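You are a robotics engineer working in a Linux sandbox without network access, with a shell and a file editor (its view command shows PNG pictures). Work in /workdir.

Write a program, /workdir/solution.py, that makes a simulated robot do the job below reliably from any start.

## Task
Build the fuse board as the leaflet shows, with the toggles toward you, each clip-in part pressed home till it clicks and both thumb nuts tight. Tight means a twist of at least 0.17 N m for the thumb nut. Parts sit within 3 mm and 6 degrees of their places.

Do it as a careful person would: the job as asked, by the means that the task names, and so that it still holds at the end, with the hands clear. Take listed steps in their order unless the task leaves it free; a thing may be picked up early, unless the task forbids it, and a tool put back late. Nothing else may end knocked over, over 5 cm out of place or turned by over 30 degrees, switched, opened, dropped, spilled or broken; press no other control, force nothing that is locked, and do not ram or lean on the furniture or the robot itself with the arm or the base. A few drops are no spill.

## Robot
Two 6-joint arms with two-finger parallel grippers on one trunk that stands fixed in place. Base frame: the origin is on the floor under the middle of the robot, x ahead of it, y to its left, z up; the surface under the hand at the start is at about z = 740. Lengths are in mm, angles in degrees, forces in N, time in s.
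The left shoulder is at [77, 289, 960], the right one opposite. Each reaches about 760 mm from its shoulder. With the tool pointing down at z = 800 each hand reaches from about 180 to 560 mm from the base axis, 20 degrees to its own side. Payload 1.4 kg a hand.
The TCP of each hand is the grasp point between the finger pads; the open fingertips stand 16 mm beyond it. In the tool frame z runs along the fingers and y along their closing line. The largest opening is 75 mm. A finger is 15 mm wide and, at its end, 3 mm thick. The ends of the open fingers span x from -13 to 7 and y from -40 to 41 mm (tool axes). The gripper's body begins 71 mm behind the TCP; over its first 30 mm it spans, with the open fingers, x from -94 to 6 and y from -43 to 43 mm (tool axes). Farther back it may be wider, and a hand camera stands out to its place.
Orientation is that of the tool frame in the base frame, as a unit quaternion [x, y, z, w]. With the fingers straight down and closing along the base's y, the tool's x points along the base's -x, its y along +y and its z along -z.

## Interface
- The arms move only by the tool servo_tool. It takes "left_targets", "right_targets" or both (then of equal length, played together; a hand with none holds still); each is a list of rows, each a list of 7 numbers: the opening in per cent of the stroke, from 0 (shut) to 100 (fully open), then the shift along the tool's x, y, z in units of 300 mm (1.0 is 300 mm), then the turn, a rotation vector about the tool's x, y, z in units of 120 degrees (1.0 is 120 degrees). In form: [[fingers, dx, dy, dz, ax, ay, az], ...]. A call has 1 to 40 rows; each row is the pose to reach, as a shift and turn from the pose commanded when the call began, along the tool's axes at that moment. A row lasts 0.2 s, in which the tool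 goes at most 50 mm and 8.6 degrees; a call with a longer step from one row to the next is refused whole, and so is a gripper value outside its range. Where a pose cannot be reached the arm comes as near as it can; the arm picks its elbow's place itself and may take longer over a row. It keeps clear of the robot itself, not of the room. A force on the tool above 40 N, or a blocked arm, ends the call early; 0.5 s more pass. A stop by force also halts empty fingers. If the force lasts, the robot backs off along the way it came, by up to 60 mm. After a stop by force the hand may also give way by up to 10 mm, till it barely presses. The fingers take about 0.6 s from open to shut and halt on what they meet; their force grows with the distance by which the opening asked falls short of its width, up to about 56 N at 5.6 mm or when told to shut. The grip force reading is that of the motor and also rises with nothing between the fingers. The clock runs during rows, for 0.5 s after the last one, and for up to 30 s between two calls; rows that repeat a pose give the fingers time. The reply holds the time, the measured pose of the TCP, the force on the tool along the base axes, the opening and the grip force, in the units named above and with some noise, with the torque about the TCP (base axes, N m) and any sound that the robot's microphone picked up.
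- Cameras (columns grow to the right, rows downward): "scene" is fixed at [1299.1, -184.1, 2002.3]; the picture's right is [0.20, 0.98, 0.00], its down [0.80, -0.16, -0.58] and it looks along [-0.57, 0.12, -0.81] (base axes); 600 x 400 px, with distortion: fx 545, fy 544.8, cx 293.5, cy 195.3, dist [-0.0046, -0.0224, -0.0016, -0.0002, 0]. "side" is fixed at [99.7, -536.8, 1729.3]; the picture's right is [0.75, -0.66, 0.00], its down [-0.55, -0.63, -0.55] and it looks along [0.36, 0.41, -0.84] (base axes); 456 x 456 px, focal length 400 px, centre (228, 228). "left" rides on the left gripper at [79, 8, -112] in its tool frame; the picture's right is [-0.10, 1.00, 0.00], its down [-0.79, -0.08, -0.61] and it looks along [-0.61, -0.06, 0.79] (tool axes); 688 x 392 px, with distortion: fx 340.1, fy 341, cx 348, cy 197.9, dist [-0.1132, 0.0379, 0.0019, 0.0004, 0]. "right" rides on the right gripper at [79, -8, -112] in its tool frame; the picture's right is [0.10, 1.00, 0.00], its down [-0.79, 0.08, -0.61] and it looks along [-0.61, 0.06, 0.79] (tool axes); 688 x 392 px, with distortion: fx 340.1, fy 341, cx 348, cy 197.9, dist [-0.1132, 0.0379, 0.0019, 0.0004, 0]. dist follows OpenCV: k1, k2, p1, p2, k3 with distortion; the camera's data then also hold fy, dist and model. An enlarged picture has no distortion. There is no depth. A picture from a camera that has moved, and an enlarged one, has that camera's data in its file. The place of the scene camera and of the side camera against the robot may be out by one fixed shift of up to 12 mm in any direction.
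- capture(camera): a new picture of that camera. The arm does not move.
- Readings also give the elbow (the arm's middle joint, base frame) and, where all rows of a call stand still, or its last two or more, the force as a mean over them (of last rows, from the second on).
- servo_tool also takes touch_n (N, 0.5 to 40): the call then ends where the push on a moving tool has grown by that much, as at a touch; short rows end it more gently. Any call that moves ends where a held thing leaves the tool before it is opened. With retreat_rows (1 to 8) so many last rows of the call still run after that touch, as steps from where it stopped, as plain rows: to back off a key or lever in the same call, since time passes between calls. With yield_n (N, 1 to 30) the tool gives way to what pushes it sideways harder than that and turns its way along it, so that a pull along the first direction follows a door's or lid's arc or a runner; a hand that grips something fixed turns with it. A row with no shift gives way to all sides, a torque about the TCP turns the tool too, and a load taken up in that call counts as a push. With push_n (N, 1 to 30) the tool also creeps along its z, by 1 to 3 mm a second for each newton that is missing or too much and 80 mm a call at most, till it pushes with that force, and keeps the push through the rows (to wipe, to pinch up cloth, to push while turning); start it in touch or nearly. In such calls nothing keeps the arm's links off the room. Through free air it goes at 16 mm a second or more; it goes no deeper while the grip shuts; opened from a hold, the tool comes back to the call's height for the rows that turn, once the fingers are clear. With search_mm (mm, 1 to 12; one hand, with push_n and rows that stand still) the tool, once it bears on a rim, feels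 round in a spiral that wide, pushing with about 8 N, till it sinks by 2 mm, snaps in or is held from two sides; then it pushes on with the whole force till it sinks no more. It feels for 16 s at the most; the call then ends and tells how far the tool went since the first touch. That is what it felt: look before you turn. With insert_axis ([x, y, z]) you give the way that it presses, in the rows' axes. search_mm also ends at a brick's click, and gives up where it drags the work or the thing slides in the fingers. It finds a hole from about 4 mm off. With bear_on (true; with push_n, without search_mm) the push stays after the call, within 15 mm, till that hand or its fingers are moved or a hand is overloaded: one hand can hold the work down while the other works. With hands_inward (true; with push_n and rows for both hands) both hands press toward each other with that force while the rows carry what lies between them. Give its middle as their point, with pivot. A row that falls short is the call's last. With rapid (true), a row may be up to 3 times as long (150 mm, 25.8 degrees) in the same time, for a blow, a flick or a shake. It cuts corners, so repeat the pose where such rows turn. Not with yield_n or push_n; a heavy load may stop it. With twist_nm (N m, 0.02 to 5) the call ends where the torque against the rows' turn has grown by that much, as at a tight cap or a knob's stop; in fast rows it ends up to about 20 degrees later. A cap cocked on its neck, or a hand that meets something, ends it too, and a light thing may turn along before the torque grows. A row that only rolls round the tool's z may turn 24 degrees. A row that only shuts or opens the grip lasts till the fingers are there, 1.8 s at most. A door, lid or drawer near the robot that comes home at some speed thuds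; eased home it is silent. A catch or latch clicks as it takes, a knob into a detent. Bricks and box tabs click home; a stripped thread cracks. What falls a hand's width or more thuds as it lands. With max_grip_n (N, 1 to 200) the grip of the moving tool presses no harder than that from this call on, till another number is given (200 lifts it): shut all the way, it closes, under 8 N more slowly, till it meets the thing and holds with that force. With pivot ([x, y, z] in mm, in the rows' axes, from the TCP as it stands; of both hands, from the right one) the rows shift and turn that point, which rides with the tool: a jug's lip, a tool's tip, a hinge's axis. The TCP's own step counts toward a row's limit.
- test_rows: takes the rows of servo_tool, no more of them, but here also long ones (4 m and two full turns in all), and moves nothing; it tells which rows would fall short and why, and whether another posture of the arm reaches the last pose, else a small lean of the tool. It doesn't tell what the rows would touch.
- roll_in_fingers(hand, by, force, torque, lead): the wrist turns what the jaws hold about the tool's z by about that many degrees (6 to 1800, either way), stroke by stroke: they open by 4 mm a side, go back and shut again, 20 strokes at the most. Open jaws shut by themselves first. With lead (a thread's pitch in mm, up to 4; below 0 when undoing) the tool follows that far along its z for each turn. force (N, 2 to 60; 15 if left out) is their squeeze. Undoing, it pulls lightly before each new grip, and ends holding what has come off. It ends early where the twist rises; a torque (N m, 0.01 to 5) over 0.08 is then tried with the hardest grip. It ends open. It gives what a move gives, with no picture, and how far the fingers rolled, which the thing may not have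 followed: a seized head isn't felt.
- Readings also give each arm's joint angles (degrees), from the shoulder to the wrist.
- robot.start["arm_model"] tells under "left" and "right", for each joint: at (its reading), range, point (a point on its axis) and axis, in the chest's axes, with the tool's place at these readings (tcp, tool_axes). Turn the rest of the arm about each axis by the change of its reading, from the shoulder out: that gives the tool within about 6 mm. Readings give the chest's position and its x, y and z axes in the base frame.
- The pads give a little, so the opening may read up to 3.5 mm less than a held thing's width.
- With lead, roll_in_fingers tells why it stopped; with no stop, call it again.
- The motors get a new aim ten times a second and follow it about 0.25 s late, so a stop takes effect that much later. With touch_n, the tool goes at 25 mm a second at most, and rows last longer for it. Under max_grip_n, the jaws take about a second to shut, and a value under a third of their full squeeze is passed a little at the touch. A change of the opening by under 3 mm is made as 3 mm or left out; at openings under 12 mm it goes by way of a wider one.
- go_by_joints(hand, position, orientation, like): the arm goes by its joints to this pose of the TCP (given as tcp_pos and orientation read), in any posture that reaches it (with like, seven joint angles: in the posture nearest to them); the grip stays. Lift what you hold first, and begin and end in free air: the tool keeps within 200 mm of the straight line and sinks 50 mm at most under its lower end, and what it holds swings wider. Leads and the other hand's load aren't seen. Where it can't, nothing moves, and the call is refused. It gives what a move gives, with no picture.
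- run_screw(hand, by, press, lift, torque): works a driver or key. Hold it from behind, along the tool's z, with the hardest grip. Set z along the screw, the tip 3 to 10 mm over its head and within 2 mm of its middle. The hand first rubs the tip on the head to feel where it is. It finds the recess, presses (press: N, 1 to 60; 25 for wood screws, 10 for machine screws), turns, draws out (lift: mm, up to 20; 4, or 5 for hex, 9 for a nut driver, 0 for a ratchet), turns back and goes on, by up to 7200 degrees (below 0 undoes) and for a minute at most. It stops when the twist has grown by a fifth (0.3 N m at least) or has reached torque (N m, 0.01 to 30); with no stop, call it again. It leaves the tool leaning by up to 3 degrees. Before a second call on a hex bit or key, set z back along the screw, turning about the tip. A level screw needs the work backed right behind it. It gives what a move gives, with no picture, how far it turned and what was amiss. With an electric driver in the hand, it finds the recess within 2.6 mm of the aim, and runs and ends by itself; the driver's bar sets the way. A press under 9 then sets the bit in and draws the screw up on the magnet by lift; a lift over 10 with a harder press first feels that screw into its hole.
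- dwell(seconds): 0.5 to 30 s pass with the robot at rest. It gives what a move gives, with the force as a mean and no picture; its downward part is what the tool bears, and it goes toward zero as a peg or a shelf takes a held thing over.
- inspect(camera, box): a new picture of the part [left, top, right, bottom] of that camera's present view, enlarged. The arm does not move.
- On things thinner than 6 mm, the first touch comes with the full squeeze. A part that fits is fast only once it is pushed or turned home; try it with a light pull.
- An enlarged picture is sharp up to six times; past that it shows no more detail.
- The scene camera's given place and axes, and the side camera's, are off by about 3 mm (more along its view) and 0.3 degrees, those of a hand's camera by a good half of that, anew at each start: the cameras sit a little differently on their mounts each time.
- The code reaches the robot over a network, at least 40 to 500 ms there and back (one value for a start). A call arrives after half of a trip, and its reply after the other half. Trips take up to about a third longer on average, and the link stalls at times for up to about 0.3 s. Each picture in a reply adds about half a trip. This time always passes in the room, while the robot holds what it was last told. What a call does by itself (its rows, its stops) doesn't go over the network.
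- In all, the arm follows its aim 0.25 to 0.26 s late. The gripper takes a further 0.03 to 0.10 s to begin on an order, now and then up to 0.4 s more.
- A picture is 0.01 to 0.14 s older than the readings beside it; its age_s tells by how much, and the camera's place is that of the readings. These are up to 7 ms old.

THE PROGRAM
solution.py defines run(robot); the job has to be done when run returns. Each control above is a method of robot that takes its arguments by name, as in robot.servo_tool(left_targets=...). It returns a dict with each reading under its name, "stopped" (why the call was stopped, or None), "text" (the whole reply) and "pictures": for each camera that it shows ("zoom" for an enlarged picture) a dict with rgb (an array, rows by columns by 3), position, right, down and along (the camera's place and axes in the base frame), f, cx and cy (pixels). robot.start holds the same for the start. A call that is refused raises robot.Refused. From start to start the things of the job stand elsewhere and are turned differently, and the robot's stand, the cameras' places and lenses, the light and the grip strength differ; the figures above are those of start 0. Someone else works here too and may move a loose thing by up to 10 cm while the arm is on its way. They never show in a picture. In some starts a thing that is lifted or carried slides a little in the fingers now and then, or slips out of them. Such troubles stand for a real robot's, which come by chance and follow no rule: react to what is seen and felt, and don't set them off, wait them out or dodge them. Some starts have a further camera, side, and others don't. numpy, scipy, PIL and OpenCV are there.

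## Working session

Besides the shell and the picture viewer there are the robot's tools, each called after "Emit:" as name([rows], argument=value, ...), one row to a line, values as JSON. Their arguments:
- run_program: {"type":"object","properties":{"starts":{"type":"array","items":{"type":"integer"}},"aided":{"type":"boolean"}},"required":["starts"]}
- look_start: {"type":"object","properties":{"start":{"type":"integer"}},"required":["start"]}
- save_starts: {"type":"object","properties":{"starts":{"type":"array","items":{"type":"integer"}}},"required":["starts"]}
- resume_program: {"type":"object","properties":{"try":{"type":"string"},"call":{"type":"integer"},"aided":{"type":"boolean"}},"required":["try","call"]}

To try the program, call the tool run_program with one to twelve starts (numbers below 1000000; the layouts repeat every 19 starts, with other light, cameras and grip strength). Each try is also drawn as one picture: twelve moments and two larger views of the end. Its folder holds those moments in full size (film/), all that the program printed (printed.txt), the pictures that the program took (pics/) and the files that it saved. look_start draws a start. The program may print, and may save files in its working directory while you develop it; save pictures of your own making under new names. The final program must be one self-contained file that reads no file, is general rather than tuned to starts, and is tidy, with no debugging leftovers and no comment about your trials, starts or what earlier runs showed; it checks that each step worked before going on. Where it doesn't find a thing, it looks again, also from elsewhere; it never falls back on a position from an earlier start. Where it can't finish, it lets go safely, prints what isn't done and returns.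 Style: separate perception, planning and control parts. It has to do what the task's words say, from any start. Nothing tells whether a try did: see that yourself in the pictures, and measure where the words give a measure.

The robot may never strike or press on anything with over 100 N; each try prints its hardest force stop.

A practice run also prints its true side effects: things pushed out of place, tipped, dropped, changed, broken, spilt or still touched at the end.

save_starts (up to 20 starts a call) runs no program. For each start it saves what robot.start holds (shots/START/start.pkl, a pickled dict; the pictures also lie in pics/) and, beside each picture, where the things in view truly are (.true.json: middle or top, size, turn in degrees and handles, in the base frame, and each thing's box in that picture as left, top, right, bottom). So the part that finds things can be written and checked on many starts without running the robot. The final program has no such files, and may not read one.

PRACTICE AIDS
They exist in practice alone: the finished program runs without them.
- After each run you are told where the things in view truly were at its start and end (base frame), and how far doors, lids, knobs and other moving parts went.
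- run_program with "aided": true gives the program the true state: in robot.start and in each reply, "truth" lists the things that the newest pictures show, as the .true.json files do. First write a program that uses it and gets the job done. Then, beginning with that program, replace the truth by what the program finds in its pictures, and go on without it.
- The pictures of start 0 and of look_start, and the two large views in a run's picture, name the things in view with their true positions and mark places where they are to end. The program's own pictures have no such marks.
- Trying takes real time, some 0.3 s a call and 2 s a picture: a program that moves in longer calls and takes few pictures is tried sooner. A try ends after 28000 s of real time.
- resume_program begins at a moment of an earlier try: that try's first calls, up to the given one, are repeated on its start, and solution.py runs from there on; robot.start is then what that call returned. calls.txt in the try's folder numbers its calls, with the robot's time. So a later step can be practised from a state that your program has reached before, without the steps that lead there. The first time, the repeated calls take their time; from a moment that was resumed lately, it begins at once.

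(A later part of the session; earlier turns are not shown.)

```bash
cd /workdir; sed -n 260,493p src/60_planning.py
```

```text
        some = leg.grips[np.argsort(leg.grips.costs)[::len(leg.grips.costs) // 150 + 1]]
        bound += (reaching_costs(leg.arm, stations[:, None] @ some.tools)[1] + some.costs).min(1, initial=np.inf)
    moves = []
    for station in stations[np.argsort(bound)[:min(24, np.isfinite(bound).sum())]]:
        down, up = (holding_costs(leg.arm, leg.grips, station[None], obstacles)[0] for leg in legs)
        best = down.argmin()
        if np.isfinite(down[best] + up.min()):
            moves.append(Move(down[best] + up.min() + 1, 'set down', taking.arm, taking.grips[best], taking.frames[best], station))
        if len(moves) == 4:
            break
    return min(moves, key=lambda move: move.cost, default=None)


HANDOVER_POSES = pose(Rotation.random(1200, random_state=0).as_matrix()[:, None],
                      [(340, 0, 940), (410, 0, 940), (380, 80, 960), (380, -80, 960)]).reshape(-1, 4, 4)
DRAWN_BACK = shift(0, 0, -45)


def hands_room(first, second):
    """The room between two hands on one part while either opens and draws back."""
    room = np.inf
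    for still, moving in ((first, second), (second, first)):
        points = np.vstack([hand_points(inverse(still.tools) @ moving.tools @ shift(0, 0, -back), moving.widths + gap)
                            for back, gap in ((0, 0), (0, 2 * FINGER_GAP), (25, 2 * FINGER_GAP))])
        room = min(room, np.min(hand_shape(round(still.widths)).gaps(points, 20) - np.tile(HAND_ROOM, 3)))
    return room


def plan_handover(kind, taking, seating, obstacles):
    """Pass the part through the air to a grip of the other arm that can seat it."""
    def marks(grips):
        return apply(grips.tools, [(0, 0, 12), (-12, 0, -5), (-30, 0, -30), (-50, 0, -90), (84, 0, -118)]).swapaxes(0, 1)

    apart = np.array([norm(a[:, None] - b) for a, b in zip(marks(taking.grips), marks(seating.grips))])
    crowding = np.clip(1 - apart / np.array([28, 45, 90, 180, 110])[:, None, None], 0, 1)
    totals = taking.grips.costs[:, None] + seating.grips.costs + 12 * np.sum(crowding ** 2, 0)
    totals += np.random.default_rng(0).uniform(0, .6, totals.shape)
    moves = []
    for pair in np.argsort(totals, axis=None)[:400]:
        given, taken = np.unravel_index(pair, totals.shape)
        holds = ((taking.arm, taking.grips[given]), (seating.arm, seating.grips[taken]))
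        room = hands_room(holds[0][1], holds[1][1])
        if room < 7:
            continue
        frames = HANDOVER_POSES @ shift(-kind.shape.middle)
        postures = [arm.model.solve(frames @ grip.tools) for arm, grip in holds]
        costs = sum(posture_costs(arm, joints) + posture_costs(arm, arm.model.solve(frames @ grip.tools @ DRAWN_BACK))
                    + failure_costs(arm, frames @ grip.tools) + norm((joints - arm.home) / [90, 90, 90, 150, 90, 150]) ** 2 / 2
                    for (arm, grip), joints in zip(holds, postures))
        for best in np.argsort(costs)[:min(5, np.isfinite(costs).sum())]:
            links = [arm.model.body(joints[best], STROKE)[:-1] for (arm, _), joints in zip(holds, postures)]
            if all(clearances(arm, joints[best][None], [STROKE], obstacles + other, 25)[0] >= 25
                   for (arm, _), joints, other in zip(holds, postures, links[::-1])):
                cost = holds[0][1].costs + holds[1][1].costs + costs[best] + 25 / room
                moves.append(Move(cost, 'hand over', taking.arm, holds[0][1], taking.frames[given], frames[best], holds[1][1]))
                break
        if len(moves) == 30:
            break
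    return min(moves, key=lambda move: move.cost, default=None)


def free_stations(kind, area, obstacles):
    """Poses in which a part can lie by itself in an area of the table."""
    near, side = area[0, 0] + kind.shape.radius * .7 + 30, min(kind.shape.radius + 50, 140)
    spots = np.array([(x, y, TABLE) for x in np.arange(max(near, 240), 620, 35) for y in np.arange(area[1, 0] + side, area[1, 1] - side, 35)])
    spots = spots[norm(np.abs(spots[:, :2]) - (60, 300)) < 560]
    room = gaps(spots + 5 * Z, obstacles, 120)
    chosen = []
    for spot in spots[np.argsort(-room)][:np.sum(room > kind.shape.radius * .6 + 12)]:
        if all(norm(spot - other) > 65 for other in chosen):
            chosen.append(spot)
    yaws = range(0, 360, 15) if len(kind.twins) < 3 else range(0, 360, 30)
    stations = np.array([pose(rot_z(yaw), spot) @ rest for spot in chosen[:16] for yaw in yaws for rest in kind.rests]).reshape(-1, 4, 4)
    return stations[gaps(apply(stations, kind.skin), obstacles, 20).min(1, initial=20) > 15]


def plan_move(kind, takings, arms, seat, area, obstacles):
    """The cheapest next move toward a seat, or none."""
    takings = [taking for taking in takings if len(taking.frames)]
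    moves = [plan_direct(kind, taking, seat, obstacles) for taking in takings]
    if takings and not any(move and move.cost < 6 for move in moves):
        seatings = [Options(arm, grips_of(kind), seat @ kind.twins, seating_costs(arm, kind, grips_of(kind), seat, obstacles)) for arm in arms]
        stations = free_stations(kind, area, obstacles)
        for taking, seating in itertools.product(takings, (seating for seating in seatings if len(seating.frames))):
            moves.append(plan_station(kind, taking, seating, stations, obstacles))
            if taking.arm is not seating.arm and kind.shape.radius > 35:
                moves.append(plan_handover(kind, taking, seating, obstacles))
    return min(filter(None, moves), key=lambda move: move.cost, default=None)


def plan_aside(kind, takings, area, obstacles, keep_free=()):
    """Set a part down where there is room, lying as it does if that can be done. One that is held too low may drop a little."""
    stations, moves = free_stations(kind, area, [*obstacles, *keep_free]), []
    for taking in (taking for taking in takings if len(taking.frames)):
        choices = [stations[(stations[:, 2, :3] @ taking.frames[0, 2, :3]) > .9], stations]
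        choices += [shift(height * Z) @ stations for height in (5, 12) if taking.arm.held]
        moves.append(next(filter(None, (plan_station(kind, taking, taking, choice, obstacles) for choice in choices)), None))
    return min(filter(None, moves), key=lambda move: move.cost, default=None)


def finger_rests(kind, frame, turns):
    """Tool poses in which the shut fingers lie on a part, where they touch it, and how their height changes with their place."""
    corners = apply(frame, kind.hull.corners)
    low, high, cell = corners.min(0)[:2], corners.max(0)[:2], max(.5, kind.shape.radius / 100)
    grid = np.stack(np.meshgrid(*map(np.arange, low - cell, high + 2 * cell, (cell, cell)), TABLE, indexing='ij'), -1)[:, :, 0]
    eye = corners.mean(0) + 1e5 * Z
    rays = unit(grid - eye).reshape(-1, 3)
    distances = kind.hull.trace(apply(inverse(frame), eye), rays @ frame[:3, :3])[0]
    relief = np.maximum(eye[2] + distances * rays[:, 2], TABLE).reshape(grid.shape[:2])
    places = np.random.default_rng(0).uniform(low - 15, high + 15, (700, 2))
    finger = finger_solids(1, 0)[0].skin(2.5) - FINGERTIP * Z
    finger = finger[finger[:, 1] > 2.9]
    nudges = np.array([(0, 0), (1, 0), (0, 1), (-1, 0), (0, -1)]) * (3.5 + kind.shape.radius / 40)
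    found = []
    for turn in turns:
        points = np.vstack([finger, finger * [1, -1, 1]]) @ turn.T
        cells = np.round((places[:, None] + nudges[:, None, None] + points[:, :2] - grid[0, 0, :2]) / cell).astype(int)
        heights = relief[tuple(np.moveaxis(np.clip(cells, 0, np.array(relief.shape) - 1), -1, 0))] - points[:, 2]
        tips, height = np.c_[places, heights[0].max(1)], heights.max(2)
        even = np.abs(height[1:3] + height[3:] - 2 * height[0]).max(0) < 1.5
        good = even & (height[0] + points[:, 2].min() > TABLE + 3)
        slopes = (height[1:3] - height[3:]).T / 2 / nudges.max()
        found.append([values[good] for values in (pose(turn, tips - FINGERTIP * turn[:, 2]), tips + points[heights[0].argmax(1)], slopes)])
    return map(np.concatenate, zip(*found))


def dragging_costs(kind, frame, touches, slopes, way):
    """What speaks against pulling a part some way at each touch: that the fingers slip, or that it tips."""
    force = TABLE_FRICTION * way - Z
    slant = angle_between(np.c_[slopes, -np.ones(len(slopes))], force)
    corners = apply(frame, kind.hull.corners)
    edges = ConvexHull(corners[corners[:, 2] < corners[:, 2].min() + 2, :2]).equations
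    aims = touches + (touches[:, 2:] - TABLE) * force
    footing = -np.max(aims[:, :2] @ edges[:, :2].T + edges[:, 2], 1)
    return np.where((slant < 36) & (footing > 3), (slant / 14) ** 2 - np.minimum(footing, 10) / 2, np.inf)


def plan_drag(kind, frame, arm, obstacles):
    """Slide a part nearer to an arm's shoulder under its shut fingers, which lie on its top or reach over an edge."""
    middle = apply(frame, kind.shape.middle)
    outward = (middle - (60, 300 * arm.side, 0)) * (1, 1, 0)
    turns = pointing_down(heading(outward), np.arange(0, 66, 5))[:, None] @ rot_z([-110, -90, -60, 0, 60, 90, 110])
    tools, touches, slopes = finger_rests(kind, frame, turns.reshape(-1, 3, 3))
    costs = posture_costs(arm, arm.model.solve(tools)) + posture_costs(arm, arm.model.solve(shift(20 * Z) @ tools)) / 2
    costs += failure_costs(arm, tools) + 2 * (1 + tools[:, 2, 2]) + 3 * (norm(touches - middle) / kind.shape.radius) ** 2

    def fitting(chosen, slide):
        postures = arm.model.solve(shift(slide + 5 * Z) @ tools[chosen])
        able = np.isfinite(posture_costs(arm, postures))
        able[able] = clearances(arm, postures[able], [0], obstacles + [(kind.hull, shift(slide) @ frame)], 4) > 1.5
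        return chosen[able]

    starts = np.argsort(costs)[:np.isfinite(costs).sum()]
    starts = fitting(starts[::len(starts) // 900 + 1], 0 * Z)
    slides = (np.arange(30, 151, 30)[:, None, None] * (rot_z(np.arange(-90, 91, 10)) @ -unit(outward))).reshape(-1, 3)
    gains = norm(outward) - np.maximum(norm(outward + slides), 520) - .05 * norm(slides)
    skin, best = apply(frame, kind.skin), None
    needed = min(gaps(skin, obstacles, 14).min() - 1, 12)
    for slide, gain in zip(slides[gains > 8], gains[gains > 8]):
        totals = costs[starts] + dragging_costs(kind, frame, touches[starts], slopes[starts], unit(slide)) + 40 - 3 * np.log(gain)
        order, steps = np.argsort(totals)[:min(40, np.sum(totals < (best.cost if best else 43)))], np.linspace(0, slide, 7)[1:]
        if len(order) and gaps(skin + steps[:, None], obstacles, 14).min() > needed:
            for index in functools.reduce(fitting, steps[1::2], starts[order])[:1]:
                best = Move(totals[starts == index][0], 'drag', arm, Grips(inverse(frame) @ tools[index], 0, 0), frame, shift(slide) @ frame)
    return best


def way_to(part):
    """The strip of table between a part and the nearer shoulder, as an obstacle."""
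    inward = (60, 300 * np.sign(part.middle[1])) - part.middle[:2]
    half = part.kind.shape.radius + 30
    return Shape([box(WOOD, (-half, half + 150), max(half, 110), (0, 100))]), pose(rot_z(heading(inward)), (*part.middle[:2], TABLE))


# ======================================================================================
# Planning: the way into a seat. The arms are less exact than the seats are wide, so a part
# goes in tilted and a little short, is pushed against its guides, and only then is levelled.
# A way is a list of poses relative to the seat, each with a force, in the board's axes.
# ======================================================================================

def way_in(corner, tilt, short, height=0, run=14):
    """The way on which one corner leads; the part meets its guides at some height over the seat."""
    tilted = shift(height * Z) @ shift(corner) @ pose(rotation(tilt)) @ shift(-np.array(corner))
    short = np.r_[short, 0]
    push = -4 * unit(short)
    way = [(shift(short + run * Z) @ tilted, 0 * Z), (shift(short) @ tilted, -Z), (tilted, push - 3 * Z), (shift(height * Z), .6 * push - 3 * Z)]
    return way + [(np.eye(4), -4 * Z)] * (height > 0)


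def way_onto_rail(side, tilt, first):
    """One foot leads; the part comes down beside its neighbour and keeps against it."""
    (above, _), (landed, down), (tilted, push), (level, _) = way_in((0, 17.8 * side, 2.4), (-side * tilt, 0, 0), (0, 3 * side), run=17)
    if first:
        return [(shift(2 * X) @ above, 0 * Z), (shift(2 * X) @ landed, down), (shift(X) @ tilted, push), (level, -3 * (X + Z))]
    return [(shift(5 * X) @ above, 0 * Z), (above, -1.5 * X), (landed, down - 2 * X), (tilted, push - 2 * X), (level, -3 * (X + Z))]


def ways_in(kind, seat, share):
    """The ways to choose from, with a share of the full tilt."""
    corners = list(itertools.product((-1, 1), (-1, 1)))
    if kind in (BLUE_BAR, GREEN_BAR):
        return [way_in((40 * x, 7 * y, 0), share * np.array([-10 * y, 2 * x, 0]), (-2.5 * x, -2.5 * y)) for x, y in corners]
    if kind is GROMMET:
        return [way_in(10 * way, share * 14 * np.cross(Z, way), -4 * way[:2]) for way in rot_z(np.arange(0, 360, 45)) @ X]
    if kind is HOOD:
        return [way_in((90.5 * x, -23 * x, 47.5), share * np.array([3.5 * x, x, 0]), (2.5 * x, -2.5 * x), 15.5, 20) for x in (-1, 1)]
    if kind is COVER:
        return [way_in((90.5 * x, 23.5 * y, 0), share * np.array([-5 * y, 1.3 * x, 0]), (2.5 * x, 2.5 * y), 12, 22) for x, y in corners]
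    return [way_onto_rail(side, 6 * share, seat[0, 3] < RAIL_ROW[0][1] + 1) for side in (-1, 1)]


def plan_entry(arm, ways, place, tool, obstacles):
    """The way that suits an arm best; the tool's final pose is given relative to the seat's place."""
    costs = []
    for way in ways:
        postures = arm.model.solve(np.array([place @ step @ tool for step, _ in way]))
        cost = posture_costs(arm, postures).max()
        costs.append(cost + np.sum((1 - clearances(arm, postures, [arm.width], obstacles, 6) / 6) ** 2) if np.isfinite(cost) else cost)
    return ways[np.argmin(costs)] if np.isfinite(costs).any() else None


def plan_stroke(arm, frame, obstacles):
    """The held nut's poses, five degrees apart, along the longest clockwise turn that the arm can give it."""
    frames = frame @ pose(rot_z(-np.arange(0, 720, 5)))
    postures = arm.model.solve(frames @ arm.hold)
    costs = posture_costs(arm, postures)
    able = costs < min(costs.min() + 2, 9)
    able[able] = clearances(arm, postures[able], [arm.width, arm.width + 2 * FINGER_GAP], obstacles, 3) > 0
    smooth = np.abs(np.diff(postures, axis=0, prepend=postures[:1])).max(1) < 20
    runs = [list(run) for good, run in itertools.groupby(range(len(frames)), lambda index: able[index] and smooth[index]) if good]
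    longest = max(runs, key=len, default=[])
    if len(longest) < 9:
        raise Trouble('the thumb nut cannot be turned with this grip')
    return frames[longest[:42]]
```

```bash
cd /workdir; awk '/CHECKPOINT 1132/,/STEP 18/' runs/052_start59/dbg.txt | tail -n +28 | cut -c1-220 | grep -v "grip left" | head -40; grep -n "said" runs/052_*/dbg.txt | grep -v "snap" | sed 's/.*start//' | cut -c1-260 | head -50
```

```text
    again 0.12 22.4 [0.8, -0.7, -6.7] 812.0
    again 0.09 22.4 [0.4, -1.3, -5.6] 814.4
    again 0.07 22.4 [-2.8, 0.3, -6.2] 814.5
    again 0.08 22.4 [1.2, -0.5, -4.1] 814.6
    again 0.09 22.4 [-0.8, 0.2, -4.9] 815.7
    again 0.06 22.4 [1.9, -1.4, -4.6] 814.3
    again 0.1 22.4 [0.4, -0.2, -4.9] 815.5
      said[1192] left hand out of reach, approached as far as the arm can: row 1 (row 1: the arm can't take that pose from this posture; short by 0.0 mm and 5.0 degrees)
TROUBLE the left arm fell short ['attempt', 'carry_out', 'screw_on', 'take_again', 'grip', 'send']
    anchor [-1.1, 1.1, -0.1] clicks 8
CHECKPOINT 1194 t 2625.0
CHECKPOINT 1194 t 2625.0
STEP 18 clear cover
128/dbg.txt:107:      said[297] stopped in row 8 (left hand): the arm was blocked (hand on something outside); the commanded pose is now the measured one
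128/dbg.txt:678:      said[1126] stopped in row 7 (left hand): the torque grew by the amount asked; the commanded pose is now the measured one
128/dbg.txt:751:      said[1257] stopped in row 6 (right hand): the held thing left the tool; the commanded pose is now the measured one
128/dbg.txt:756:      said[1268] stopped in row 8 (right hand): the held thing left the tool; the commanded pose is now the measured one
128/dbg.txt:762:      said[1273] stopped in row 5 (right hand): the held thing left the tool; the commanded pose is now the measured one
128/dbg.txt:767:      said[1283] stopped in row 11 (right hand): the held thing left the tool; the commanded pose is now the measured one
128/dbg.txt:769:      said[1284] stopped (right hand): the held thing left the tool; the commanded pose is now the measured one
128/dbg.txt:774:      said[1288] stopped in row 5 (right hand): the held thing left the tool; the commanded pose is now the measured one
128/dbg.txt:779:      said[1299] stopped in row 8 (right hand): the held thing left the tool; the commanded pose is now the measured one
148/dbg.txt:36:      said[149] stopped in row 12 (right hand): the arm was blocked; the commanded pose is now the measured one
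168/dbg.txt:89:      said[249] stopped in row 11 (left hand): the held thing left the tool; the commanded pose is now the measured one
39/dbg.txt:752:      said[1257] stopped in row 12 (right hand): the held thing left the tool; the commanded pose is now the measured one
39/dbg.txt:757:      said[1266] stopped in row 8 (right hand): the held thing left the tool; the commanded pose is now the measured one
39/dbg.txt:763:      said[1271] stopped in row 10 (right hand): the held thing left the tool; the commanded pose is now the measured one
39/dbg.txt:768:      said[1280] stopped in row 10 (right hand): the held thing left the tool; the commanded pose is now the measured one
39/dbg.txt:774:      said[1285] stopped in row 10 (right hand): the held thing left the tool; the commanded pose is now the measured one
39/dbg.txt:779:      said[1297] stopped in row 10 (right hand): the held thing left the tool; the commanded pose is now the measured one
59/dbg.txt:403:      said[650] stopped in row 9 (right hand): the held thing left the tool; the commanded pose is now the measured one
59/dbg.txt:414:      said[675] stopped in row 9 (right hand): the held thing left the tool; the commanded pose is now the measured one
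59/dbg.txt:598:      said[997] stopped in row 5 (left hand): the arm was blocked (hand on something outside); the commanded pose is now the measured one
59/dbg.txt:615:      said[1030] stopped in row 11 (left hand): the held thing left the tool; the commanded pose is now the measured one
59/dbg.txt:678:      said[1120] left hand out of reach, approached as far as the arm can: row 1 (row 1: the arm can't take that pose from this posture; short by 0.0 mm and 3.0 degrees)
59/dbg.txt:736:      said[1192] left hand out of reach, approached as far as the arm can: row 1 (row 1: the arm can't take that pose from this posture; short by 0.0 mm and 5.0 degrees)
59/dbg.txt:761:      said[1223] stopped in row 14 (left hand): the held thing left the tool; the commanded pose is now the measured one
79/dbg.txt:629:      said[1025] stopped in row 11 (left hand): the torque grew by the amount asked; the commanded pose is now the measured one
99/dbg.txt:585:      said[975] stopped in row 15 (left hand): the held thing left the tool; the commanded pose is now the measured one
```

```bash
cd /workdir; sed -n 1,209p src/10_geometry.py | grep -n "JOINT_LIMITS\|GEAR_PLAY\|def " | head -40; grep -n "JOINT_LIMITS" -A2 src/*.py | head -20; sed -n '1113,1123p' runs/052_start59/calls.txt | cut -c1-330; tail -c 600 runs/052_start59/fric.txt >/dev/null; grep -n "^1 200 -1" runs/052_start59/fric.txt | tail -32 | cut -d' ' -f1-9 | head -16
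```

```text
18:    def __init__(self, part, how):
30:def turn_about(axis, angle):
44:def rotation(vector):
48:def rotation_vector(matrix):
52:def pose(turn=np.eye(3), place=(0, 0, 0)):
58:def shift(*offset):
62:def inverse(frame):
67:def apply(frame, points):
72:def twist(step):
77:def untwist(frame):
81:def blend(first, second, share):
85:def norm(vectors):
89:def unit(vectors):
93:def heading(vector):
97:def angle_between(first, second):
101:def cube_round(point, radius):
108:    def __init__(self, paint, bottom, top):
121:    def moved(self, frame):
124:    def skin(self, spacing):
126:        def between(first, second):
136:def prism(paint, outline, axis, low, high):
141:def box(paint, x, y, z):
147:def disc(paint, x, y, radius, z, facets=20, top_radius=None):
153:def collar(paint, x, y, profile, facets=14):
159:def walls(paint, x, y, half_x, half_y, thickness, z):
169:    def __init__(self, solids):
185:    def skin(self, spacing):
188:    def gaps(self, points, limit):
196:    def trace(self, eye, rays):
src/20_models.py:9:JOINT_LIMITS = np.array([[-148, 173], [-88, 118], [24, 175], [-88, 88], [2, 178], [-118, 118]], float)
src/20_models.py-10-JOINT_AXES = (2, 1, 1, 1, 0, 2)
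src/20_models.py-11-JOINT_STIFFNESS = np.array([80, 80, 80, 10, 10, 10]) * 1000       # N mm per radian
--
src/40_calibration.py:19:        self.limits = JOINT_LIMITS + self.offsets[:, None]
src/40_calibration.py-20-        # The readings are nearly right with the hand pointing down straight ahead of its shoulder.
src/40_calibration.py-21-        ahead = pose(pointing_down(), (400, 300 * side, 970))
--
src/70_control.py:8:AIM_LIMITS = JOINT_LIMITS + [.3, -.3] - np.outer(np.arange(6) == 2, (6, 0))
src/70_control.py-9-FAST, STEADY, SLOW = 200, 90, 25        # mm per second
src/70_control.py-10-MOST_LEAD = 122                         # a command farther than this from the tool makes the robot stop as blocked
1113 2420.4 s go_by_joints
1114 2422.2 s servo_tool
1115 2426.6 s servo_tool
1116 2430.7 s servo_tool
1117 2433.1 s servo_tool
1118 2439.3 s servo_tool
1119 2443.7 s servo_tool
1120 2445.2 s servo_tool
1121 2446.2 s go_by_joints
1122 2449.2 s servo_tool
1123 2455.0 s go_by_joints
138:1 200 -1 -28.13 5.11 98.17 76.92 90.2 -0.35
245:1 200 -1 -15.8 47.0 99.98 -30.54 82.5 56.54
252:1 200 -1 -14.51 39.61 87.33 17.61 90.92 1.08
253:1 200 -1 -26.45 51.75 63.32 41.11 63.47 -44.52
254:1 200 -1 -3.29 56.33 54.93 46.13 117.52 46.54
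255:1 200 -1 2.68 60.43 55.74 66.6 96.99 103.45
265:1 200 -1 -10.08 61.28 72.6 -12.35 94.88 -87.32
269:1 200 -1 -14.11 64.1 57.75 9.21 91.09 90.74
273:1 200 -1 -7.61 41.42 73.98 48.86 107.97 46.88
274:1 200 -1 -24.26 38.99 78.7 46.35 72.93 -44.42
275:1 200 -1 -14.69 18.15 135.2 -20.03 91.81 1.44
276:1 200 -1 -14.62 49.53 65.83 65.49 89.92 -104.13
278:1 200 -1 -24.26 44.42 69.19 50.53 73.13 -44.46
279:1 200 -1 -8.5 48.01 62.28 54.63 107.46 46.74
280:1 200 -1 -15.63 21.57 129.55 -17.81 91.36 1.28
281:1 200 -1 -14.25 54.09 57.85 68.94 90.01 -104.72
```

```bash
cd /workdir; awk '/STEP 17/,/STEP 18/' runs/052_start128/dbg.txt | grep -v "grip right (39\|register\|refit" | cut -c1-150 | tail -48; grep -n "def solve_joints" -A42 src/10_geometry.py
```

```text
    grip right (0, 25) 22.9 24.8
    again 0.07 22.5 [-8.0, -4.1, 0.6] 813.5
    grip right (0, 25) 23.8 25.4
    again 0.03 22.5 [-6.2, -4.2, -0.4] 813.4
    grip right (0, 25) 23.9 26.1
    again 0.04 23.8 [-8.5, -3.7, 0.1] 812.7
    grip right (0, 25) 22.9 25.2
    again 0.03 22.2 [-6.6, -4.3, -0.7] 812.0
    grip right (0, 25) 22.4 21.0
    again 0.07 22.2 [-3.1, -3.1, 0.6] 811.8
    grip right (0, 25) 22.9 25.6
    again 0.09 22.4 [-7.4, -4.8, 0.0] 811.1
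    grip right (0, 25) 22.9 25.9
    again 0.01 22.5 [-6.1, -3.6, 0.1] 812.5
    grip right (0, 25) 24.1 25.7
    again 0.01 23.9 [-6.0, -4.0, -0.7] 809.0
    grip right (0, 25) 22.9 25.3
    again 0.05 22.2 [-6.1, -4.3, 0.2] 810.8
    grip right (0, 25) 22.4 25.3
      said[1257] stopped in row 6 (right hand): the held thing left the tool; the commanded pose is now the measured one
    anchor [3.3, 1.7, 3.3] clicks 10
    again 0.01 0.0 [1.0, -0.7, 0.8] 813.0
    grip right (0, 25) 23.1 26.0
      said[1268] stopped in row 8 (right hand): the held thing left the tool; the commanded pose is now the measured one
    anchor [0.7, -0.3, 1.2] clicks 10
    tighten 0.27
    again 0.01 0.0 [-0.7, 0.1, -0.5] 814.6
    grip right (0, 25) 23.1 25.6
      said[1273] stopped in row 5 (right hand): the held thing left the tool; the commanded pose is now the measured one
    anchor [0.5, -0.1, 0.2] clicks 10
    again 0.01 0.0 [-0.2, 0.4, 0.2] 815.3
    grip right (0, 25) 23.7 25.4
      said[1283] stopped in row 11 (right hand): the held thing left the tool; the commanded pose is now the measured one
    anchor [0.2, -0.6, 0.2] clicks 10
      said[1284] stopped (right hand): the held thing left the tool; the commanded pose is now the measured one
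    tighten 0.29
    again 0.01 0.9 [0.0, -0.7, -0.1] 814.0
    grip right (0, 25) 23.1 26.0
      said[1288] stopped in row 5 (right hand): the held thing left the tool; the commanded pose is now the measured one
    anchor [1.2, 0.8, 0.3] clicks 10
    again -0.02 0.0 [-0.2, -0.4, -0.4] 814.2
    grip right (0, 25) 23.5 26.0
      said[1299] stopped in row 8 (right hand): the held thing left the tool; the commanded pose is now the measured one
    anchor [-3.2, -2.7, 1.8] clicks 10
    tighten 0.34
    nut seen [ 0.2 -0.7 -0.2] 0.7293923755663558 v280
CHECKPOINT 1303 t 2764.2
STEP 18 clear cover
```

```bash
cd /workdir; sed -n '/^class Faces\|^@dataclass/,$p' src/20_models.py | cut -c1-200 | sed -n 1,215p
```

```text
@dataclass(frozen=True)
class Faces:
    """Two parallel faces to grip: their centre, the way across, their distance and their half sizes."""
    centre: tuple
    across: np.ndarray
    width: float
    along: np.ndarray
    half: tuple


@dataclass(eq=False)
class Kind:
    """A sort of part: its telling paint, how it looks, what room it takes, where it can be held,
    how it can lie, its weight in N, the turns that leave it the same, and how hard it may be squeezed."""
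    name: str
    key: int
    shape: Shape
    hull: Shape
    faces: list
    rests: list
    weight: float
    twins: tuple = (0,)
    squeeze: float = 200

    def __post_init__(self):
        self.twins = pose(rot_z(self.twins))
        self.skin = self.hull.skin(max(6, self.hull.radius / 8))
        self.key_points = np.vstack([solid.skin(max(2, self.hull.radius / 20)) for solid in self.shape.solids if solid.paint == self.key])
        self.round = len(self.twins) > 2
        self.rests = [self.resting(turn) for turn in self.rests]

    def resting(self, turn):
        """The pose with this turn whose lowest point is at zero, with its middle over the origin."""
        middle = turn @ self.shape.middle
        return pose(turn, (-middle[0], -middle[1], -(self.shape.corners @ turn[2]).min()))


UPRIGHT = np.eye(3)
ON_FLANK = [rot_y(90), rot_y(-90)]
ALL_ROUND = range(0, 360, 15)


def module(name, paint, poles):
    half = 8.9 * poles
    body = [box(WHITE, half, 42, (6, 43.7)), box(WHITE, half, 22.5, (43.7, 65.5))]
    solids = body + rail_feet(WHITE, half, 42, 1.5) + [
        box(paint, half - 1, (-20.5, -.8), (65.5, 65.7)),
        prism(paint, [(-17, 65.5), (-6.2, 65.5), (-14, 72.8), (-17.9, 71.3)], 0, 3 - half, half - 3)]
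    for side, x in itertools.product((-1, 1), (0,) if poles == 1 else (-9, 9)):
        solids += [disc(DARK, x, side * 33, 3.6, (43.7, 43.8), 14), disc(STEEL, x, side * 33, 2.7, (43.7, 43.9), 14),
                   box(DARK, (x - 4, x + 4), (side * 42, side * 42.1), (17.6, 27.9))]
    hull = [box(WHITE, half, (s * 17.8, s * 42), (0, 6)) for s in (-1, 1)] + body
    hull += [box(paint, half - 3, (-18, -6), (65.5, 73))]
    faces = [Faces((0, 0, 54.6), Y, 45, X, (half, 10.9)), Faces((0, 0, 48), X, 2 * half, Y, (22.5, 17.5)),
             Faces((0, 0, 25), X, 2 * half, Y, (42, 18.5))]
    faces += [Faces((0, s * 32, 21.85), Z, 43.7, X, (half - 1, 9.5)) for s in (-1, 1)]
    return Kind(name, paint, Shape(solids), Shape(hull), faces, [UPRIGHT, *ON_FLANK], poles)


def end_stop():
    body = box(SLATE, 4.9, 24, (6, 36))
    hull = [body] + [box(SLATE, 4.9, (s * 17.8, s * 24), (0, 6)) for s in (-1, 1)]
    faces = [Faces((0, 0, 19), Y, 48, Z, (17, 4.9)), Faces((0, 0, 21), X, 9.8, Y, (24, 15)), Faces((0, 0, 21), Z, 30, Y, (16, 4.9))]
    return Kind('end stop', SLATE, Shape([body] + rail_feet(SLATE, 4.9, 24, .3)), Shape(hull), faces, [UPRIGHT, ON_FLANK[0]], .15, (0, 180))


def terminal_bar(name, paint):
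    hull = [box(paint, 40, 7, (0, 16)), box(BRASS, 34.7, 4.45, (16, 23.3))]
    holes = [box(DARK, (k * 9.4 - 1.9, k * 9.4 + 1.9), 4.55, (17.5, 21.4)) for k in range(-3, 4)]
    screws = [disc(STEEL, k * 9.4, 0, 2.5, (23.3, 24), 8) for k in range(-3, 4)]
    faces = [Faces((0, 0, 8), Y, 14, X, (40, 8)), Faces((0, 0, 11.8), Z, 23.6, X, (34.7, 5))]
    return Kind(name, paint, Shape(hull + holes + screws), Shape(hull), faces, [UPRIGHT, rot_x(90)], .5, (0, 180))


def round_faces(radius, low, high):
    return [Faces((0, 0, (low + high) / 2), Y, 2 * radius, X, (3, (high - low) / 2))]


def grommet():
    solids = [disc(DARK, 0, 0, r, z) for r, z in ((10, (0, 6)), (14, (6, 15.8)), (10.2, (15.8, 19)), (7, (19, 22)), (4, (22, 25)))]
    hull = [disc(DARK, 0, 0, r, z, 12) for r, z in ((10, (0, 6)), (14, (6, 16)), (9, (16, 25)))]
    return Kind('grommet', DARK, Shape(solids), Shape(hull), round_faces(14, 6, 16), [UPRIGHT], .1, ALL_ROUND)


def thumb_nut():
    solids = [disc(BRASS, 0, 0, 12.1, (0, 12)), disc(DARK, 0, 0, 3.25, (-.1, 12.1), 12)]
    return Kind('thumb nut', BRASS, Shape(solids), Shape([disc(BRASS, 0, 0, 12, (0, 12), 12)]), round_faces(12, 0, 12), [UPRIGHT], .3, ALL_ROUND, 25)


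def hood():
    top = (47.5, 50)
    handles = [box(GREY, 49.5, (s * 56.7, s * 69.4), (50, 64)) for s in (-1, 1)]
    solids = walls(WHITE, 0, 0, 135, 95, 2.5, (0, 50)) + handles + [disc(DARK, *place, 3.8, (50, 50.1), 14) for place in STUDS]
    solids += [plate for s in (-1, 1) for plate in (box(WHITE, 135, (s * 23, s * 95), top), box(WHITE, (s * 90.5, s * 135), 95, top))]
    faces = [Faces((0, s * 63.05, 57), Y, 12.7, X, (49.5, 7)) for s in (-1, 1)]
    return Kind('hood', GREY, Shape(solids), Shape([box(WHITE, 135, 95, (0, 50))] + handles), faces, [UPRIGHT], 3, (0, 180))


def clear_cover():
    shape = Shape([box(CLEAR, 92.5, 25.7, (0, 28.5))])
    return Kind('clear cover', CLEAR, shape, shape, [Faces((0, 0, 14), Y, 51.4, X, (92, 14))], [UPRIGHT], .5, (0, 180), 20)


def leaflet():
    """The leaflet on its stand; the origin is the middle of its lower edge."""
    shape = Shape([box(WHITE, 210, (0, 4), (0, 299)).moved(pose(rot_x(-25))), box(WHITE, 210, (0, 180), (0, 3))])
    hull = Shape([prism(WHITE, [(-6, 0), (122, 278), (135, 278), (186, 0)], 0, -216, 216)])
    return Kind('leaflet', WHITE, shape, hull, [], [UPRIGHT], 0)


LEAFLET = leaflet()
BLUE_BAR, GREEN_BAR = terminal_bar('blue terminal bar', BLUE), terminal_bar('green terminal bar', GREEN)
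RED_SWITCH, BLUE_SWITCH = module('red main switch', RED, 2), module('blue safety switch', BLUE, 2)
GREEN_BREAKER, ORANGE_BREAKER, BLACK_BREAKER, PURPLE_BREAKER, YELLOW_BREAKER = (
    module(f'{name} breaker', paint, 1) for name, paint in
    (('green', GREEN), ('orange', ORANGE), ('black', DARK), ('purple', PURPLE), ('yellow', YELLOW)))
END_STOP, GROMMET, NUT, HOOD, COVER = end_stop(), grommet(), thumb_nut(), hood(), clear_cover()

# The leaflet's steps in their order: each part and its seat on the board.
RAIL_ROW = ((END_STOP, -95), (RED_SWITCH, -72), (BLUE_SWITCH, -36), (GREEN_BREAKER, -9), (ORANGE_BREAKER, 9),
            (BLACK_BREAKER, 27), (BLACK_BREAKER, 45), (PURPLE_BREAKER, 63), (YELLOW_BREAKER, 81), (END_STOP, 95))
ASSEMBLY = ([(BLUE_BAR, shift(*SOCKETS[BLUE], PLATE)), (GREEN_BAR, shift(*SOCKETS[GREEN], PLATE))]
            + [(GROMMET, shift(*place, PLATE)) for place in GROMMET_HOLES]
            + [(kind, shift(x, 0, RAIL_SEAT)) for kind, x in RAIL_ROW]
            + [(HOOD, shift(0, 0, PLATE))] + [(NUT, shift(*place, HOOD_TOP + 2)) for place in STUDS]
            + [(COVER, shift(0, 0, HOOD_TOP))])
```

```bash
cd /workdir; sed -n 72,96p runs/052_start168/dbg.txt | cut -c1-200; echo; sed -n 14,44p runs/052_start148/dbg.txt | grep -v "register\|refit\|CHECK" | cut -c1-200; echo; awk '/CHECKPOINT 105/,/STEP 1 /' runs/052_start79/dbg.txt | grep -v "register\|CHECK" | cut -c1-200
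```

```text
    settle 2 [-0.5  1.5 -0.3 -0.1 -0.1 -0. ]
    reach [-0.5 -0.1 -0.6  0.1 -0.   0.2] q [-51.  57.  72.  52.  91.  70.]
    grip right (0, 200) 23.1 53.2
    refit [-0.1 -0.4  0.3 -0.9  1.  -0.2] TRUE-est [-0.3  0.1 -2.2] tilt 91 yaw 60.0
    refit [ 0.  -0.3  0.2 -1.1  0.7 -0. ] TRUE-est [ 1.1 -0.3  2. ] tilt 42 yaw 161.0
    settle 2 [-1.3 -1.3 -0.5  0.1  0.   0.2]
    reach [-1.5 -0.2 -0.3  0.1 -0.7  0.1] q [37. 20. 98. 15. 68. 41.]
    grip left (0, 200) 12.9 53.7
    grip right (36.1,) 36.0 0.1
    anchor [0.0, -0.6, 2.1] clicks 0
    anchor [-3.2, 4.2, 0.0] clicks 1
    refit [ 1.3 -0.5  1.2  0.7 -0.2 -0.1] TRUE-est [-1.4  1.2  0.2] tilt 42 yaw 161.0
MOVE green terminal bar left seat 3.6 at [381. -82.] grip [ 3.5 -0.5 26.6] [-0.5 -0.  -0.9] [ 0.9 -0.  -0.5] 13.9 goal [ 412.1 -151.5  756.9] 1s
CHECKPOINT 243 t 472.4
    register [ 0.2  0.7 -0.2 -0.1  0.  -0.1] v037
    refit [ 0.3 -0.4 -0.5 -0.5  0.3  0.2] TRUE-est [1.8 2.8 0.3] tilt 11 yaw 91.0
    measured [-3.2  4.5 56.  11.   2.3  0.2]
      said[249] stopped in row 11 (left hand): the held thing left the tool; the commanded pose is now the measured one
TROUBLE the green terminal bar has slipped from the fingers ['attempt', 'carry_out', 'clip_in', 'enter', 'move', 'follow', 'send']
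    anchor [0.5, 0.6, 4.1] clicks 1
    grip left (24,) 24.1 0.0
TROUBLE the green terminal bar is not to be found ['recover', 'search']
CHECKPOINT 265 t 509.2
stock [('hoho', 777, 214), ('clco', 365, 276), ('blsw', 323, 142), ('resw', 650, -129), ('orbr', 547, -272), ('pubr', 471, -362), ('grbr', 368, -388), ('blbr', 357, -314), ('yebr', 581, -556), ('blbr'
TROUBLE no way to move it was found ['attempt']

    settle 1 [ 0.5 -0.7 -1.   0.3  0.1 -0.3]
    reach [ 0.2 -0.7  0.   0.1  0.   0.2] q [  55.    6.  109.   42.   91. -100.]
    grip right (0, 200) 12.9 51.0
    grip left (36.2,) 36.1 0.0
    anchor [-0.4, -0.1, 0.3] clicks 0
    anchor [-0.8, 0.4, 2.4] clicks 0
MOVE blue terminal bar right seat 0.9 at [340.  -3.] grip [ 0.6  0.4 27. ] [-0. -0. -1.] [ 1. -0. -0.] 13.9 goal [412.6  -5.5 756.9] 1s
    measured [-3.   1.3 80.1 10.3  3.3 -0.1]
    at [-3.8  2.5 17.6 10.   2.3 -0.2] [0.3, 0.4, 1.5] [ 47.  50.  75.  49.  95. -42.]
    measured [-3.9  1.9 18.1 10.1  3.  -0.1]
    at [-1.2 -0.3  6.5  9.9  1.6  0.2] [-2.2, -1.8, 4.2] 
    at [ 7.9 -9.6  5.3  8.2  0.5 -0.4] [2.3, 4.8, 2.4] 
    at [10.2 -9.7  5.1 -1.9 -2.1 -0. ] [-3.2, -3.7, 5.3] 
    anchor [-3.2, -3.7, 5.3] clicks 0
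    grip right (20.9,) 20.9 0.1
    grip right (0, 200) 13.3 50.8
      said[149] stopped in row 12 (right hand): the arm was blocked; the commanded pose is now the measured one
    anchor [0.7, 1.4, 3.5] clicks 0
TROUBLE the blue terminal bar did not click ['attempt', 'carry_out', 'clip_in']
MOVE blue terminal bar right seat 5.6 at [411.  -5.] grip [-0.4  0.4 28.6] [ 0. -0. -1.] [ 1. -0.  0.] 14.3 goal [412.6  -5.5 756.9] 1s
    measured [ 2.6  0.7 83.   8.2  3.7 -0.2]

    refit [ 0.6  0.  -1.  -0.1 -2.1 -0.1] TRUE-est [0.1 0.3 0.6] tilt 10 yaw 90.0
    measured [ 2.2  2.7 58.9 10.1 -4.2 -0. ]
    at [ 2.7  2.8 16.7 10.2 -2.2 -0.2] [0.3, -0.1, 1.2] [ 41.  53.  70.  51.  96. -49.]
    refit [-0.  -0.1 -0.2 -0.3 -1.  -0.1] TRUE-est [-0.3  0.9  0.3] tilt 10 yaw 90.0
    measured [ 2.5  3.1 17.2 10.5 -3.1 -0.1]
    at [ 1.6  2.   5.2 10.3 -1.8 -0.1] [-3.7, 4.0, 3.8] 
    at [-0.9 -3.   4.7  9.6 -1.7 -0.2] [5.3, -5.0, 2.0] 
    at [-7.2 -2.6  2.1 -0.6  1.2  0.1] [-5.4, 3.8, 2.8] 
    anchor [1.5, -1.2, 29.5] clicks 0
TROUBLE the blue terminal bar did not click ['attempt', 'carry_out', 'clip_in']
MOVE blue terminal bar left set down 4.9 at [462.  52.] grip [-9.5 -0.6 25.7] [ 0.1  0.  -1. ] [ 1.  -0.   0.1] 13.9 goal [330.1 297.2 740. ] 3s
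    refit [-0.2 -0.1  0.4 -0.2  3.2  0.1] TRUE-est [-1.5 -1.7  1.3] tilt 4 yaw -180.0
    settle 3 [ 0.1  1.   0.3 -0.2  0.  -0.3]
    anchor [1.9, -0.3, 4.3] clicks 0
    grip left (25.9,) 26.0 0.1
MOVE blue terminal bar left seat 3.9 at [327. 297.] grip [ 3.3  0.  25.4] [-0.3  0.  -1. ] [ 1.   0.  -0.3] 14.0 goal [463.4  46.  756.7] 1s
    anchor [-1.4, -1.3, -3.3] clicks 0
    settle 1 [-0.4  0.3  0.4 -0.1 -0.   0.2]
    reach [ 1.1  0.2 -0.1 -0.   0.2 -0.1] q [  2.  14. 145.   8.  90.   2.]
    grip left (0, 200) 12.7 58.6
    refit [-0.2 -0.5 -0.3 -0.6  0.5  0.4] TRUE-est [-0.9 -0.9 -0.7] tilt 0 yaw -180.0
    refit [-0.2 -0.   0.8  0.  -0.8 -0.1] TRUE-est [ 0.1  0.3 -0.1] tilt 9 yaw 90.0
    measured [ 0.   1.7 77.5  9.9  1.3 -0.3]
    at [-3.8  0.7 16.2  9.9  2.4  0.3] [-0.1, 0.4, 0.7] [ 36.  42.  89.  35.  85. -54.]
    refit [-0.  -0.2 -0.1 -1.4  0.   0.4] TRUE-est [-0.3  0.4 -0.8] tilt 9 yaw 91.0
    measured [-4.1  1.2 16.3 11.2  2.3  0.3]
    settle 2 [-0.5 -0.6  0.3 -0.1  0.2 -0.2]
    refit [-0.   0.  -0.   0.7  0.1 -0.2] TRUE-est [-0.5  0.  -0.7] tilt 8 yaw 91.0
    measured [-2.5  2.  16.2  9.2  2.3  0.4]
    at [-3.6  0.1  4.6  9.5  2.7  0. ] [1.3, -1.5, 7.1] 
    at [ 3.1 -1.5  5.6  9.7  1.3 -0.2] [7.1, 1.0, 1.7] 
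    at [ 3.4 -2.4  1.9 -0.3 -0.6  0.1] [-4.5, 4.3, 4.5] 
      said[169] heard: snap
    anchor [0.6, 0.8, 15.0] clicks 1
    anchor [-3.6, 1.5, 2.6] clicks 1
    grip left (25.7,) 25.8 0.1
STEP 1 green terminal bar
    stroke 110
    refit [ 1.3  0.  -2.3 -0.3  0.2  0.1] None
    measured [ 6.1 -3.9 26.6 -1.3 -0.5 -0.3]
    settle 2 [-2.3  0.2 -1.7  0.  -0.1  0.2]
    refit [ 0.  -0.1  0.1  0.1  0.3 -0.1] None
    measured [-1.4  0.2 33.  -0.  -0.2 -0.1]
    at [-0.6 -0.8 14.3  0.2 -0.2  0.3] [5.9, 1.6, 0.0] [ 13.  64.  44.  49.  59. -50.]
    refit [-0.1 -0.  -0.1  0.5 -0.4 -0.3] None
    measured [-1.1 -1.3 15.3  0.8  0.1  0.4]
    settle 2 [2.1 1.3 1.2 0.  0.1 0.3]
    refit [-0.  -0.  -0.1  0.1 -0.2  0. ] None
    measured [ 0.8 -2.  11.9  0.   0.1 -0.4]
    settle 2 [-1.4 -0.8 -1.7 -0.1  0.  -0.2]
    refit [ 0.   0.  -0.   0.1 -0.2  0. ] None
    measured [ 0.1 -0.4 16.2  0.1  0.1  0.2]
    at [ 0.8 -2.4  8.9 -0.6 -0.1 -0.7] [0.0, -1.7, 10.3] 
    at [   1.9    3.4    8.4    1.4    0.4 -105.4] [4.1, -0.1, -9.4] 
    anchor [4.1, -0.1, -9.4] clicks 9
    again -0.05 22.8 [-0.5, -0.4, -3.9] 816.3
    grip right (39,) 38.9 0.0
    grip right (0, 25) 24.2 21.2
    again 0.08 24.2 [-7.4, -5.1, -1.0] 812.8
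    grip right (39,) 39.1 0.0
    grip right (0, 25) 23.5 23.0
    again 0.06 23.2 [-8.1, -5.3, -0.1] 814.9
    grip right (39,) 39.1 0.1
    grip right (0, 25) 23.2 22.2
    again 0.12 22.8 [-8.1, -5.3, 0.6] 812.7
    grip right (39,) 38.6 0.0
    grip right (0, 25) 23.9 21.1
    again 0.08 23.9 [-7.4, -4.5, 0.4] 814.8
    grip right (39,) 39.1 0.0
    grip right (0, 25) 23.5 22.0
    again 0.08 23.5 [-8.1, -4.6, -0.8] 813.8
    grip right (39,) 39.3 0.0
    grip right (0, 25) 23.0 22.8
    again 0.1 22.5 [-7.7, -4.6, 0.6] 813.7
    grip right (39,) 39.6 0.0
    grip right (0, 25) 23.9 20.8
    again 0.07 23.9 [-7.5, -4.1, -0.3] 813.4
    grip right (39,) 38.9 0.1
    grip right (0, 25) 23.7 22.8
    again 0.08 23.7 [-7.5, -3.8, -0.1] 812.8
    grip right (39,) 38.6 0.0
    grip right (0, 25) 23.0 20.2
    again 0.07 22.8 [-7.4, -4.3, -0.6] 811.5
    grip right (39,) 38.6 0.0
    grip right (0, 25) 24.2 21.4
    again 0.08 23.9 [-7.5, -4.3, -0.7] 809.3
    grip right (39,) 39.1 0.1
    grip right (0, 25) 23.7 22.6
    again 0.09 23.5 [-7.0, -5.2, 0.2] 811.9
    grip right (39,) 39.6 0.1
    grip right (0, 25) 23.0 21.8
    again 0.07 22.5 [-7.8, -4.6, 0.8] 811.3
    grip right (39,) 38.6 0.1
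    grip right (0, 25) 23.9 20.9
    again 0.08 23.7 [-8.1, -4.6, -1.3] 810.8
    grip right (39,) 38.9 0.0
    grip right (0, 25) 23.9 21.5
    again 0.07 23.9 [-4.9, -3.5, -0.2] 811.1
    grip right (39,) 38.9 0.1
    grip right (0, 25) 22.5 20.3
    again 0.07 22.5 [-7.7, -5.0, -0.4] 811.0
    grip right (39,) 38.6 0.0
    grip right (0, 25) 23.9 21.9
    again 0.1 23.7 [-8.3, -5.0, 0.5] 810.2
    grip right (39,) 38.6 0.1
    grip right (0, 25) 23.9 21.5
    again 0.13 23.9 [-7.2, -4.9, -0.2] 810.4
    grip right (39,) 39.1 0.0
    grip right (0, 25) 22.5 23.2
    again 0.08 22.5 [-6.7, -3.8, -0.3] 810.0
    grip right (39,) 38.6 0.0
    grip right (0, 25) 23.7 23.2
    again 0.1 23.7 [-7.1, -5.4, 0.1] 809.6
    grip right (39,) 38.6 0.0
    grip right (0, 25) 23.9 21.5
    again 0.33 23.9 [-6.2, -5.2, 0.1] 808.0
    grip right (39,) 39.1 0.1
    grip right (0, 25) 23.0 22.5
    again 0.29 23.5 [-7.3, -5.6, -0.4] 810.1
    grip right (39,) 38.4 0.0
    grip right (0, 25) 23.9 21.3
    anchor [-4.7, -3.6, 0.8] clicks 9
    tighten 0.56
    grip right (39,) 39.1 0.1
    nut seen [0.7 1.4 0.9] 0.6607869499484635 v261
STEP 18 clear cover
MOVE clear cover left seat 4.9 at [446. 504.] grip [ 6.3  0.  20.5] [-0.6  0.  -0.8] [ 0.8  0.  -0.6] 51.4 goal [535.3  -0.1 806.9] 7s
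    anchor [3.4, 1.0, 2.0] clicks 6
    settle 2 [ 0.7  0.5 -0.   0.1 -0.1 -0.2]
    reach [-1.   0.1 -0.5 -0.1  0.1 -0. ] q [-34.  33. 122.  -6.  71. -28.]
    grip left (0, 20) 53.4 17.9
    refit [-0.2 -0.1 -0.2 -0.1 -0.2  0. ] None
    refit [-0.2  0.1  0.9  1.4 -0.1 -1. ] None
    measured [ 3.5  1.2 81.6  4.7 -2.3 -0.3]
    settle 2 [-1.3  2.  -1.1 -0.2  0.1  0. ]
    refit [ 0.2  0.3  0.3  1.2 -0.  -0.9] None
    measured [-2.6 -0.8 79.4  3.6 -1.3  0.1]
    at [-2.6 -3.3 40.6  4.8 -1.5 -0. ] [6.2, -2.2, -0.4] [ 28.  46.  70.  38.  59. -58.]
TROUBLE the clear cover does not sit in the fingers as it should ['attempt', 'carry_out', 'clip_in', 'enter', 'line_up', 'look_at_held', 'refit_held']
MOVE clear cover left set down 6.6 at [531.   4.] grip [ 4.4  0.4 22.8] [-0.6 -0.  -0.8] [ 0.8 -0.  -0.6] 54.4 goal [333.4 274.9 740. ] 7s
    refit [ 0.7 -1.2  0.6 -0.8  1.   1.5] None
    measured [-276.4 -202.2  -26.9    1.5    1.3   29.4]
    settle 1 [-0.7  0.2 -0.3 -0.1  0.1  0.3]
    at [-275.1 -203.1  -59.3   -0.     0.1   30. ] [1.2, -0.5, 2.2] [ -9.  11. 153.  -1.  56. -63.]
    at [-275.3 -202.2  -67.6    0.    -0.    30.4] [-0.3, -0.2, 5.5] [ -9.  13. 153.  -4.  56. -63.]
    anchor [-0.3, -0.2, 5.5] clicks 6
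    grip left (66.4,) 66.2 0.1
MOVE clear cover left seat 5.0 at [333. 278.] grip [ 2.5  0.  37.7] [-0.4  0.  -0.9] [-0.9  0.   0.4] 51.4 goal [535.3  -0.1 806.9] 2s
    anchor [0.6, -1.1, -2.7] clicks 6
    settle 1 [ 0.8  0.6  0.   0.1 -0.2 -0.2]
    reach [-0.7  0.4 -0.9 -0.1  0.1 -0. ] q [ 21.  38. 112.  49. 103. -36.]
    grip left (0, 20) 53.1 17.4
    at [-276.7 -204.3  -23.5   -0.1    0.1 -148.9] [0.0, -0.7, -3.1] [ 21.  32. 111.  56. 104. -36.]
    refit [ 0.   0.  -0.   0.  -0.1 -0.1] None
    measured [-276.6 -203.7  -23.4    0.1    0.1 -148.8]
    refit [ 1.3 -0.   1.3 -0.2  0.1 -0.1] None
    measured [ 0.3 -4.3 77.9  4.4 -1.4 -0.2]
    settle 2 [-0.2  0.6  2.3 -0.2 -0.1  0. ]
    refit [ 0.  -0.  -0.   0.1  0.  -0.1] None
    measured [-2.6 -1.5 76.6  5.1 -1.2  0.1]
    at [-1.4 -3.1 38.4  4.9 -1.5  0.1] [0.7, 0.5, 1.9] [ 23.  48.  68.  51.  70. 115.]
    refit [-0.1 -0.  -0.   0.   0.7  0. ] None
    measured [-0.9 -3.5 38.5  4.8 -2.1  0. ]
    at [-1.1 -3.9 24.3  4.5 -1.7  0. ] [0.9, 2.1, 9.2] 
    at [ 5.9 -0.2 10.1  5.  -1.6 -0.5] [-7.3, 3.7, 1.0] 
    at [ 6.9 -0.   7.   0.3 -0.7 -0.4] [-8.0, 2.9, -0.5] 
    at [ 6.3 -0.7  3.9 -0.3 -1.5 -0.5] [3.7, -1.5, 10.5] 
      said[1260] heard: snap
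    anchor [-2.9, 2.6, 21.6] clicks 7
    anchor [-5.5, 2.6, 1.5] clicks 7
    grip left (66.4,) 66.2 0.0
END rss 417 cpu 240
```

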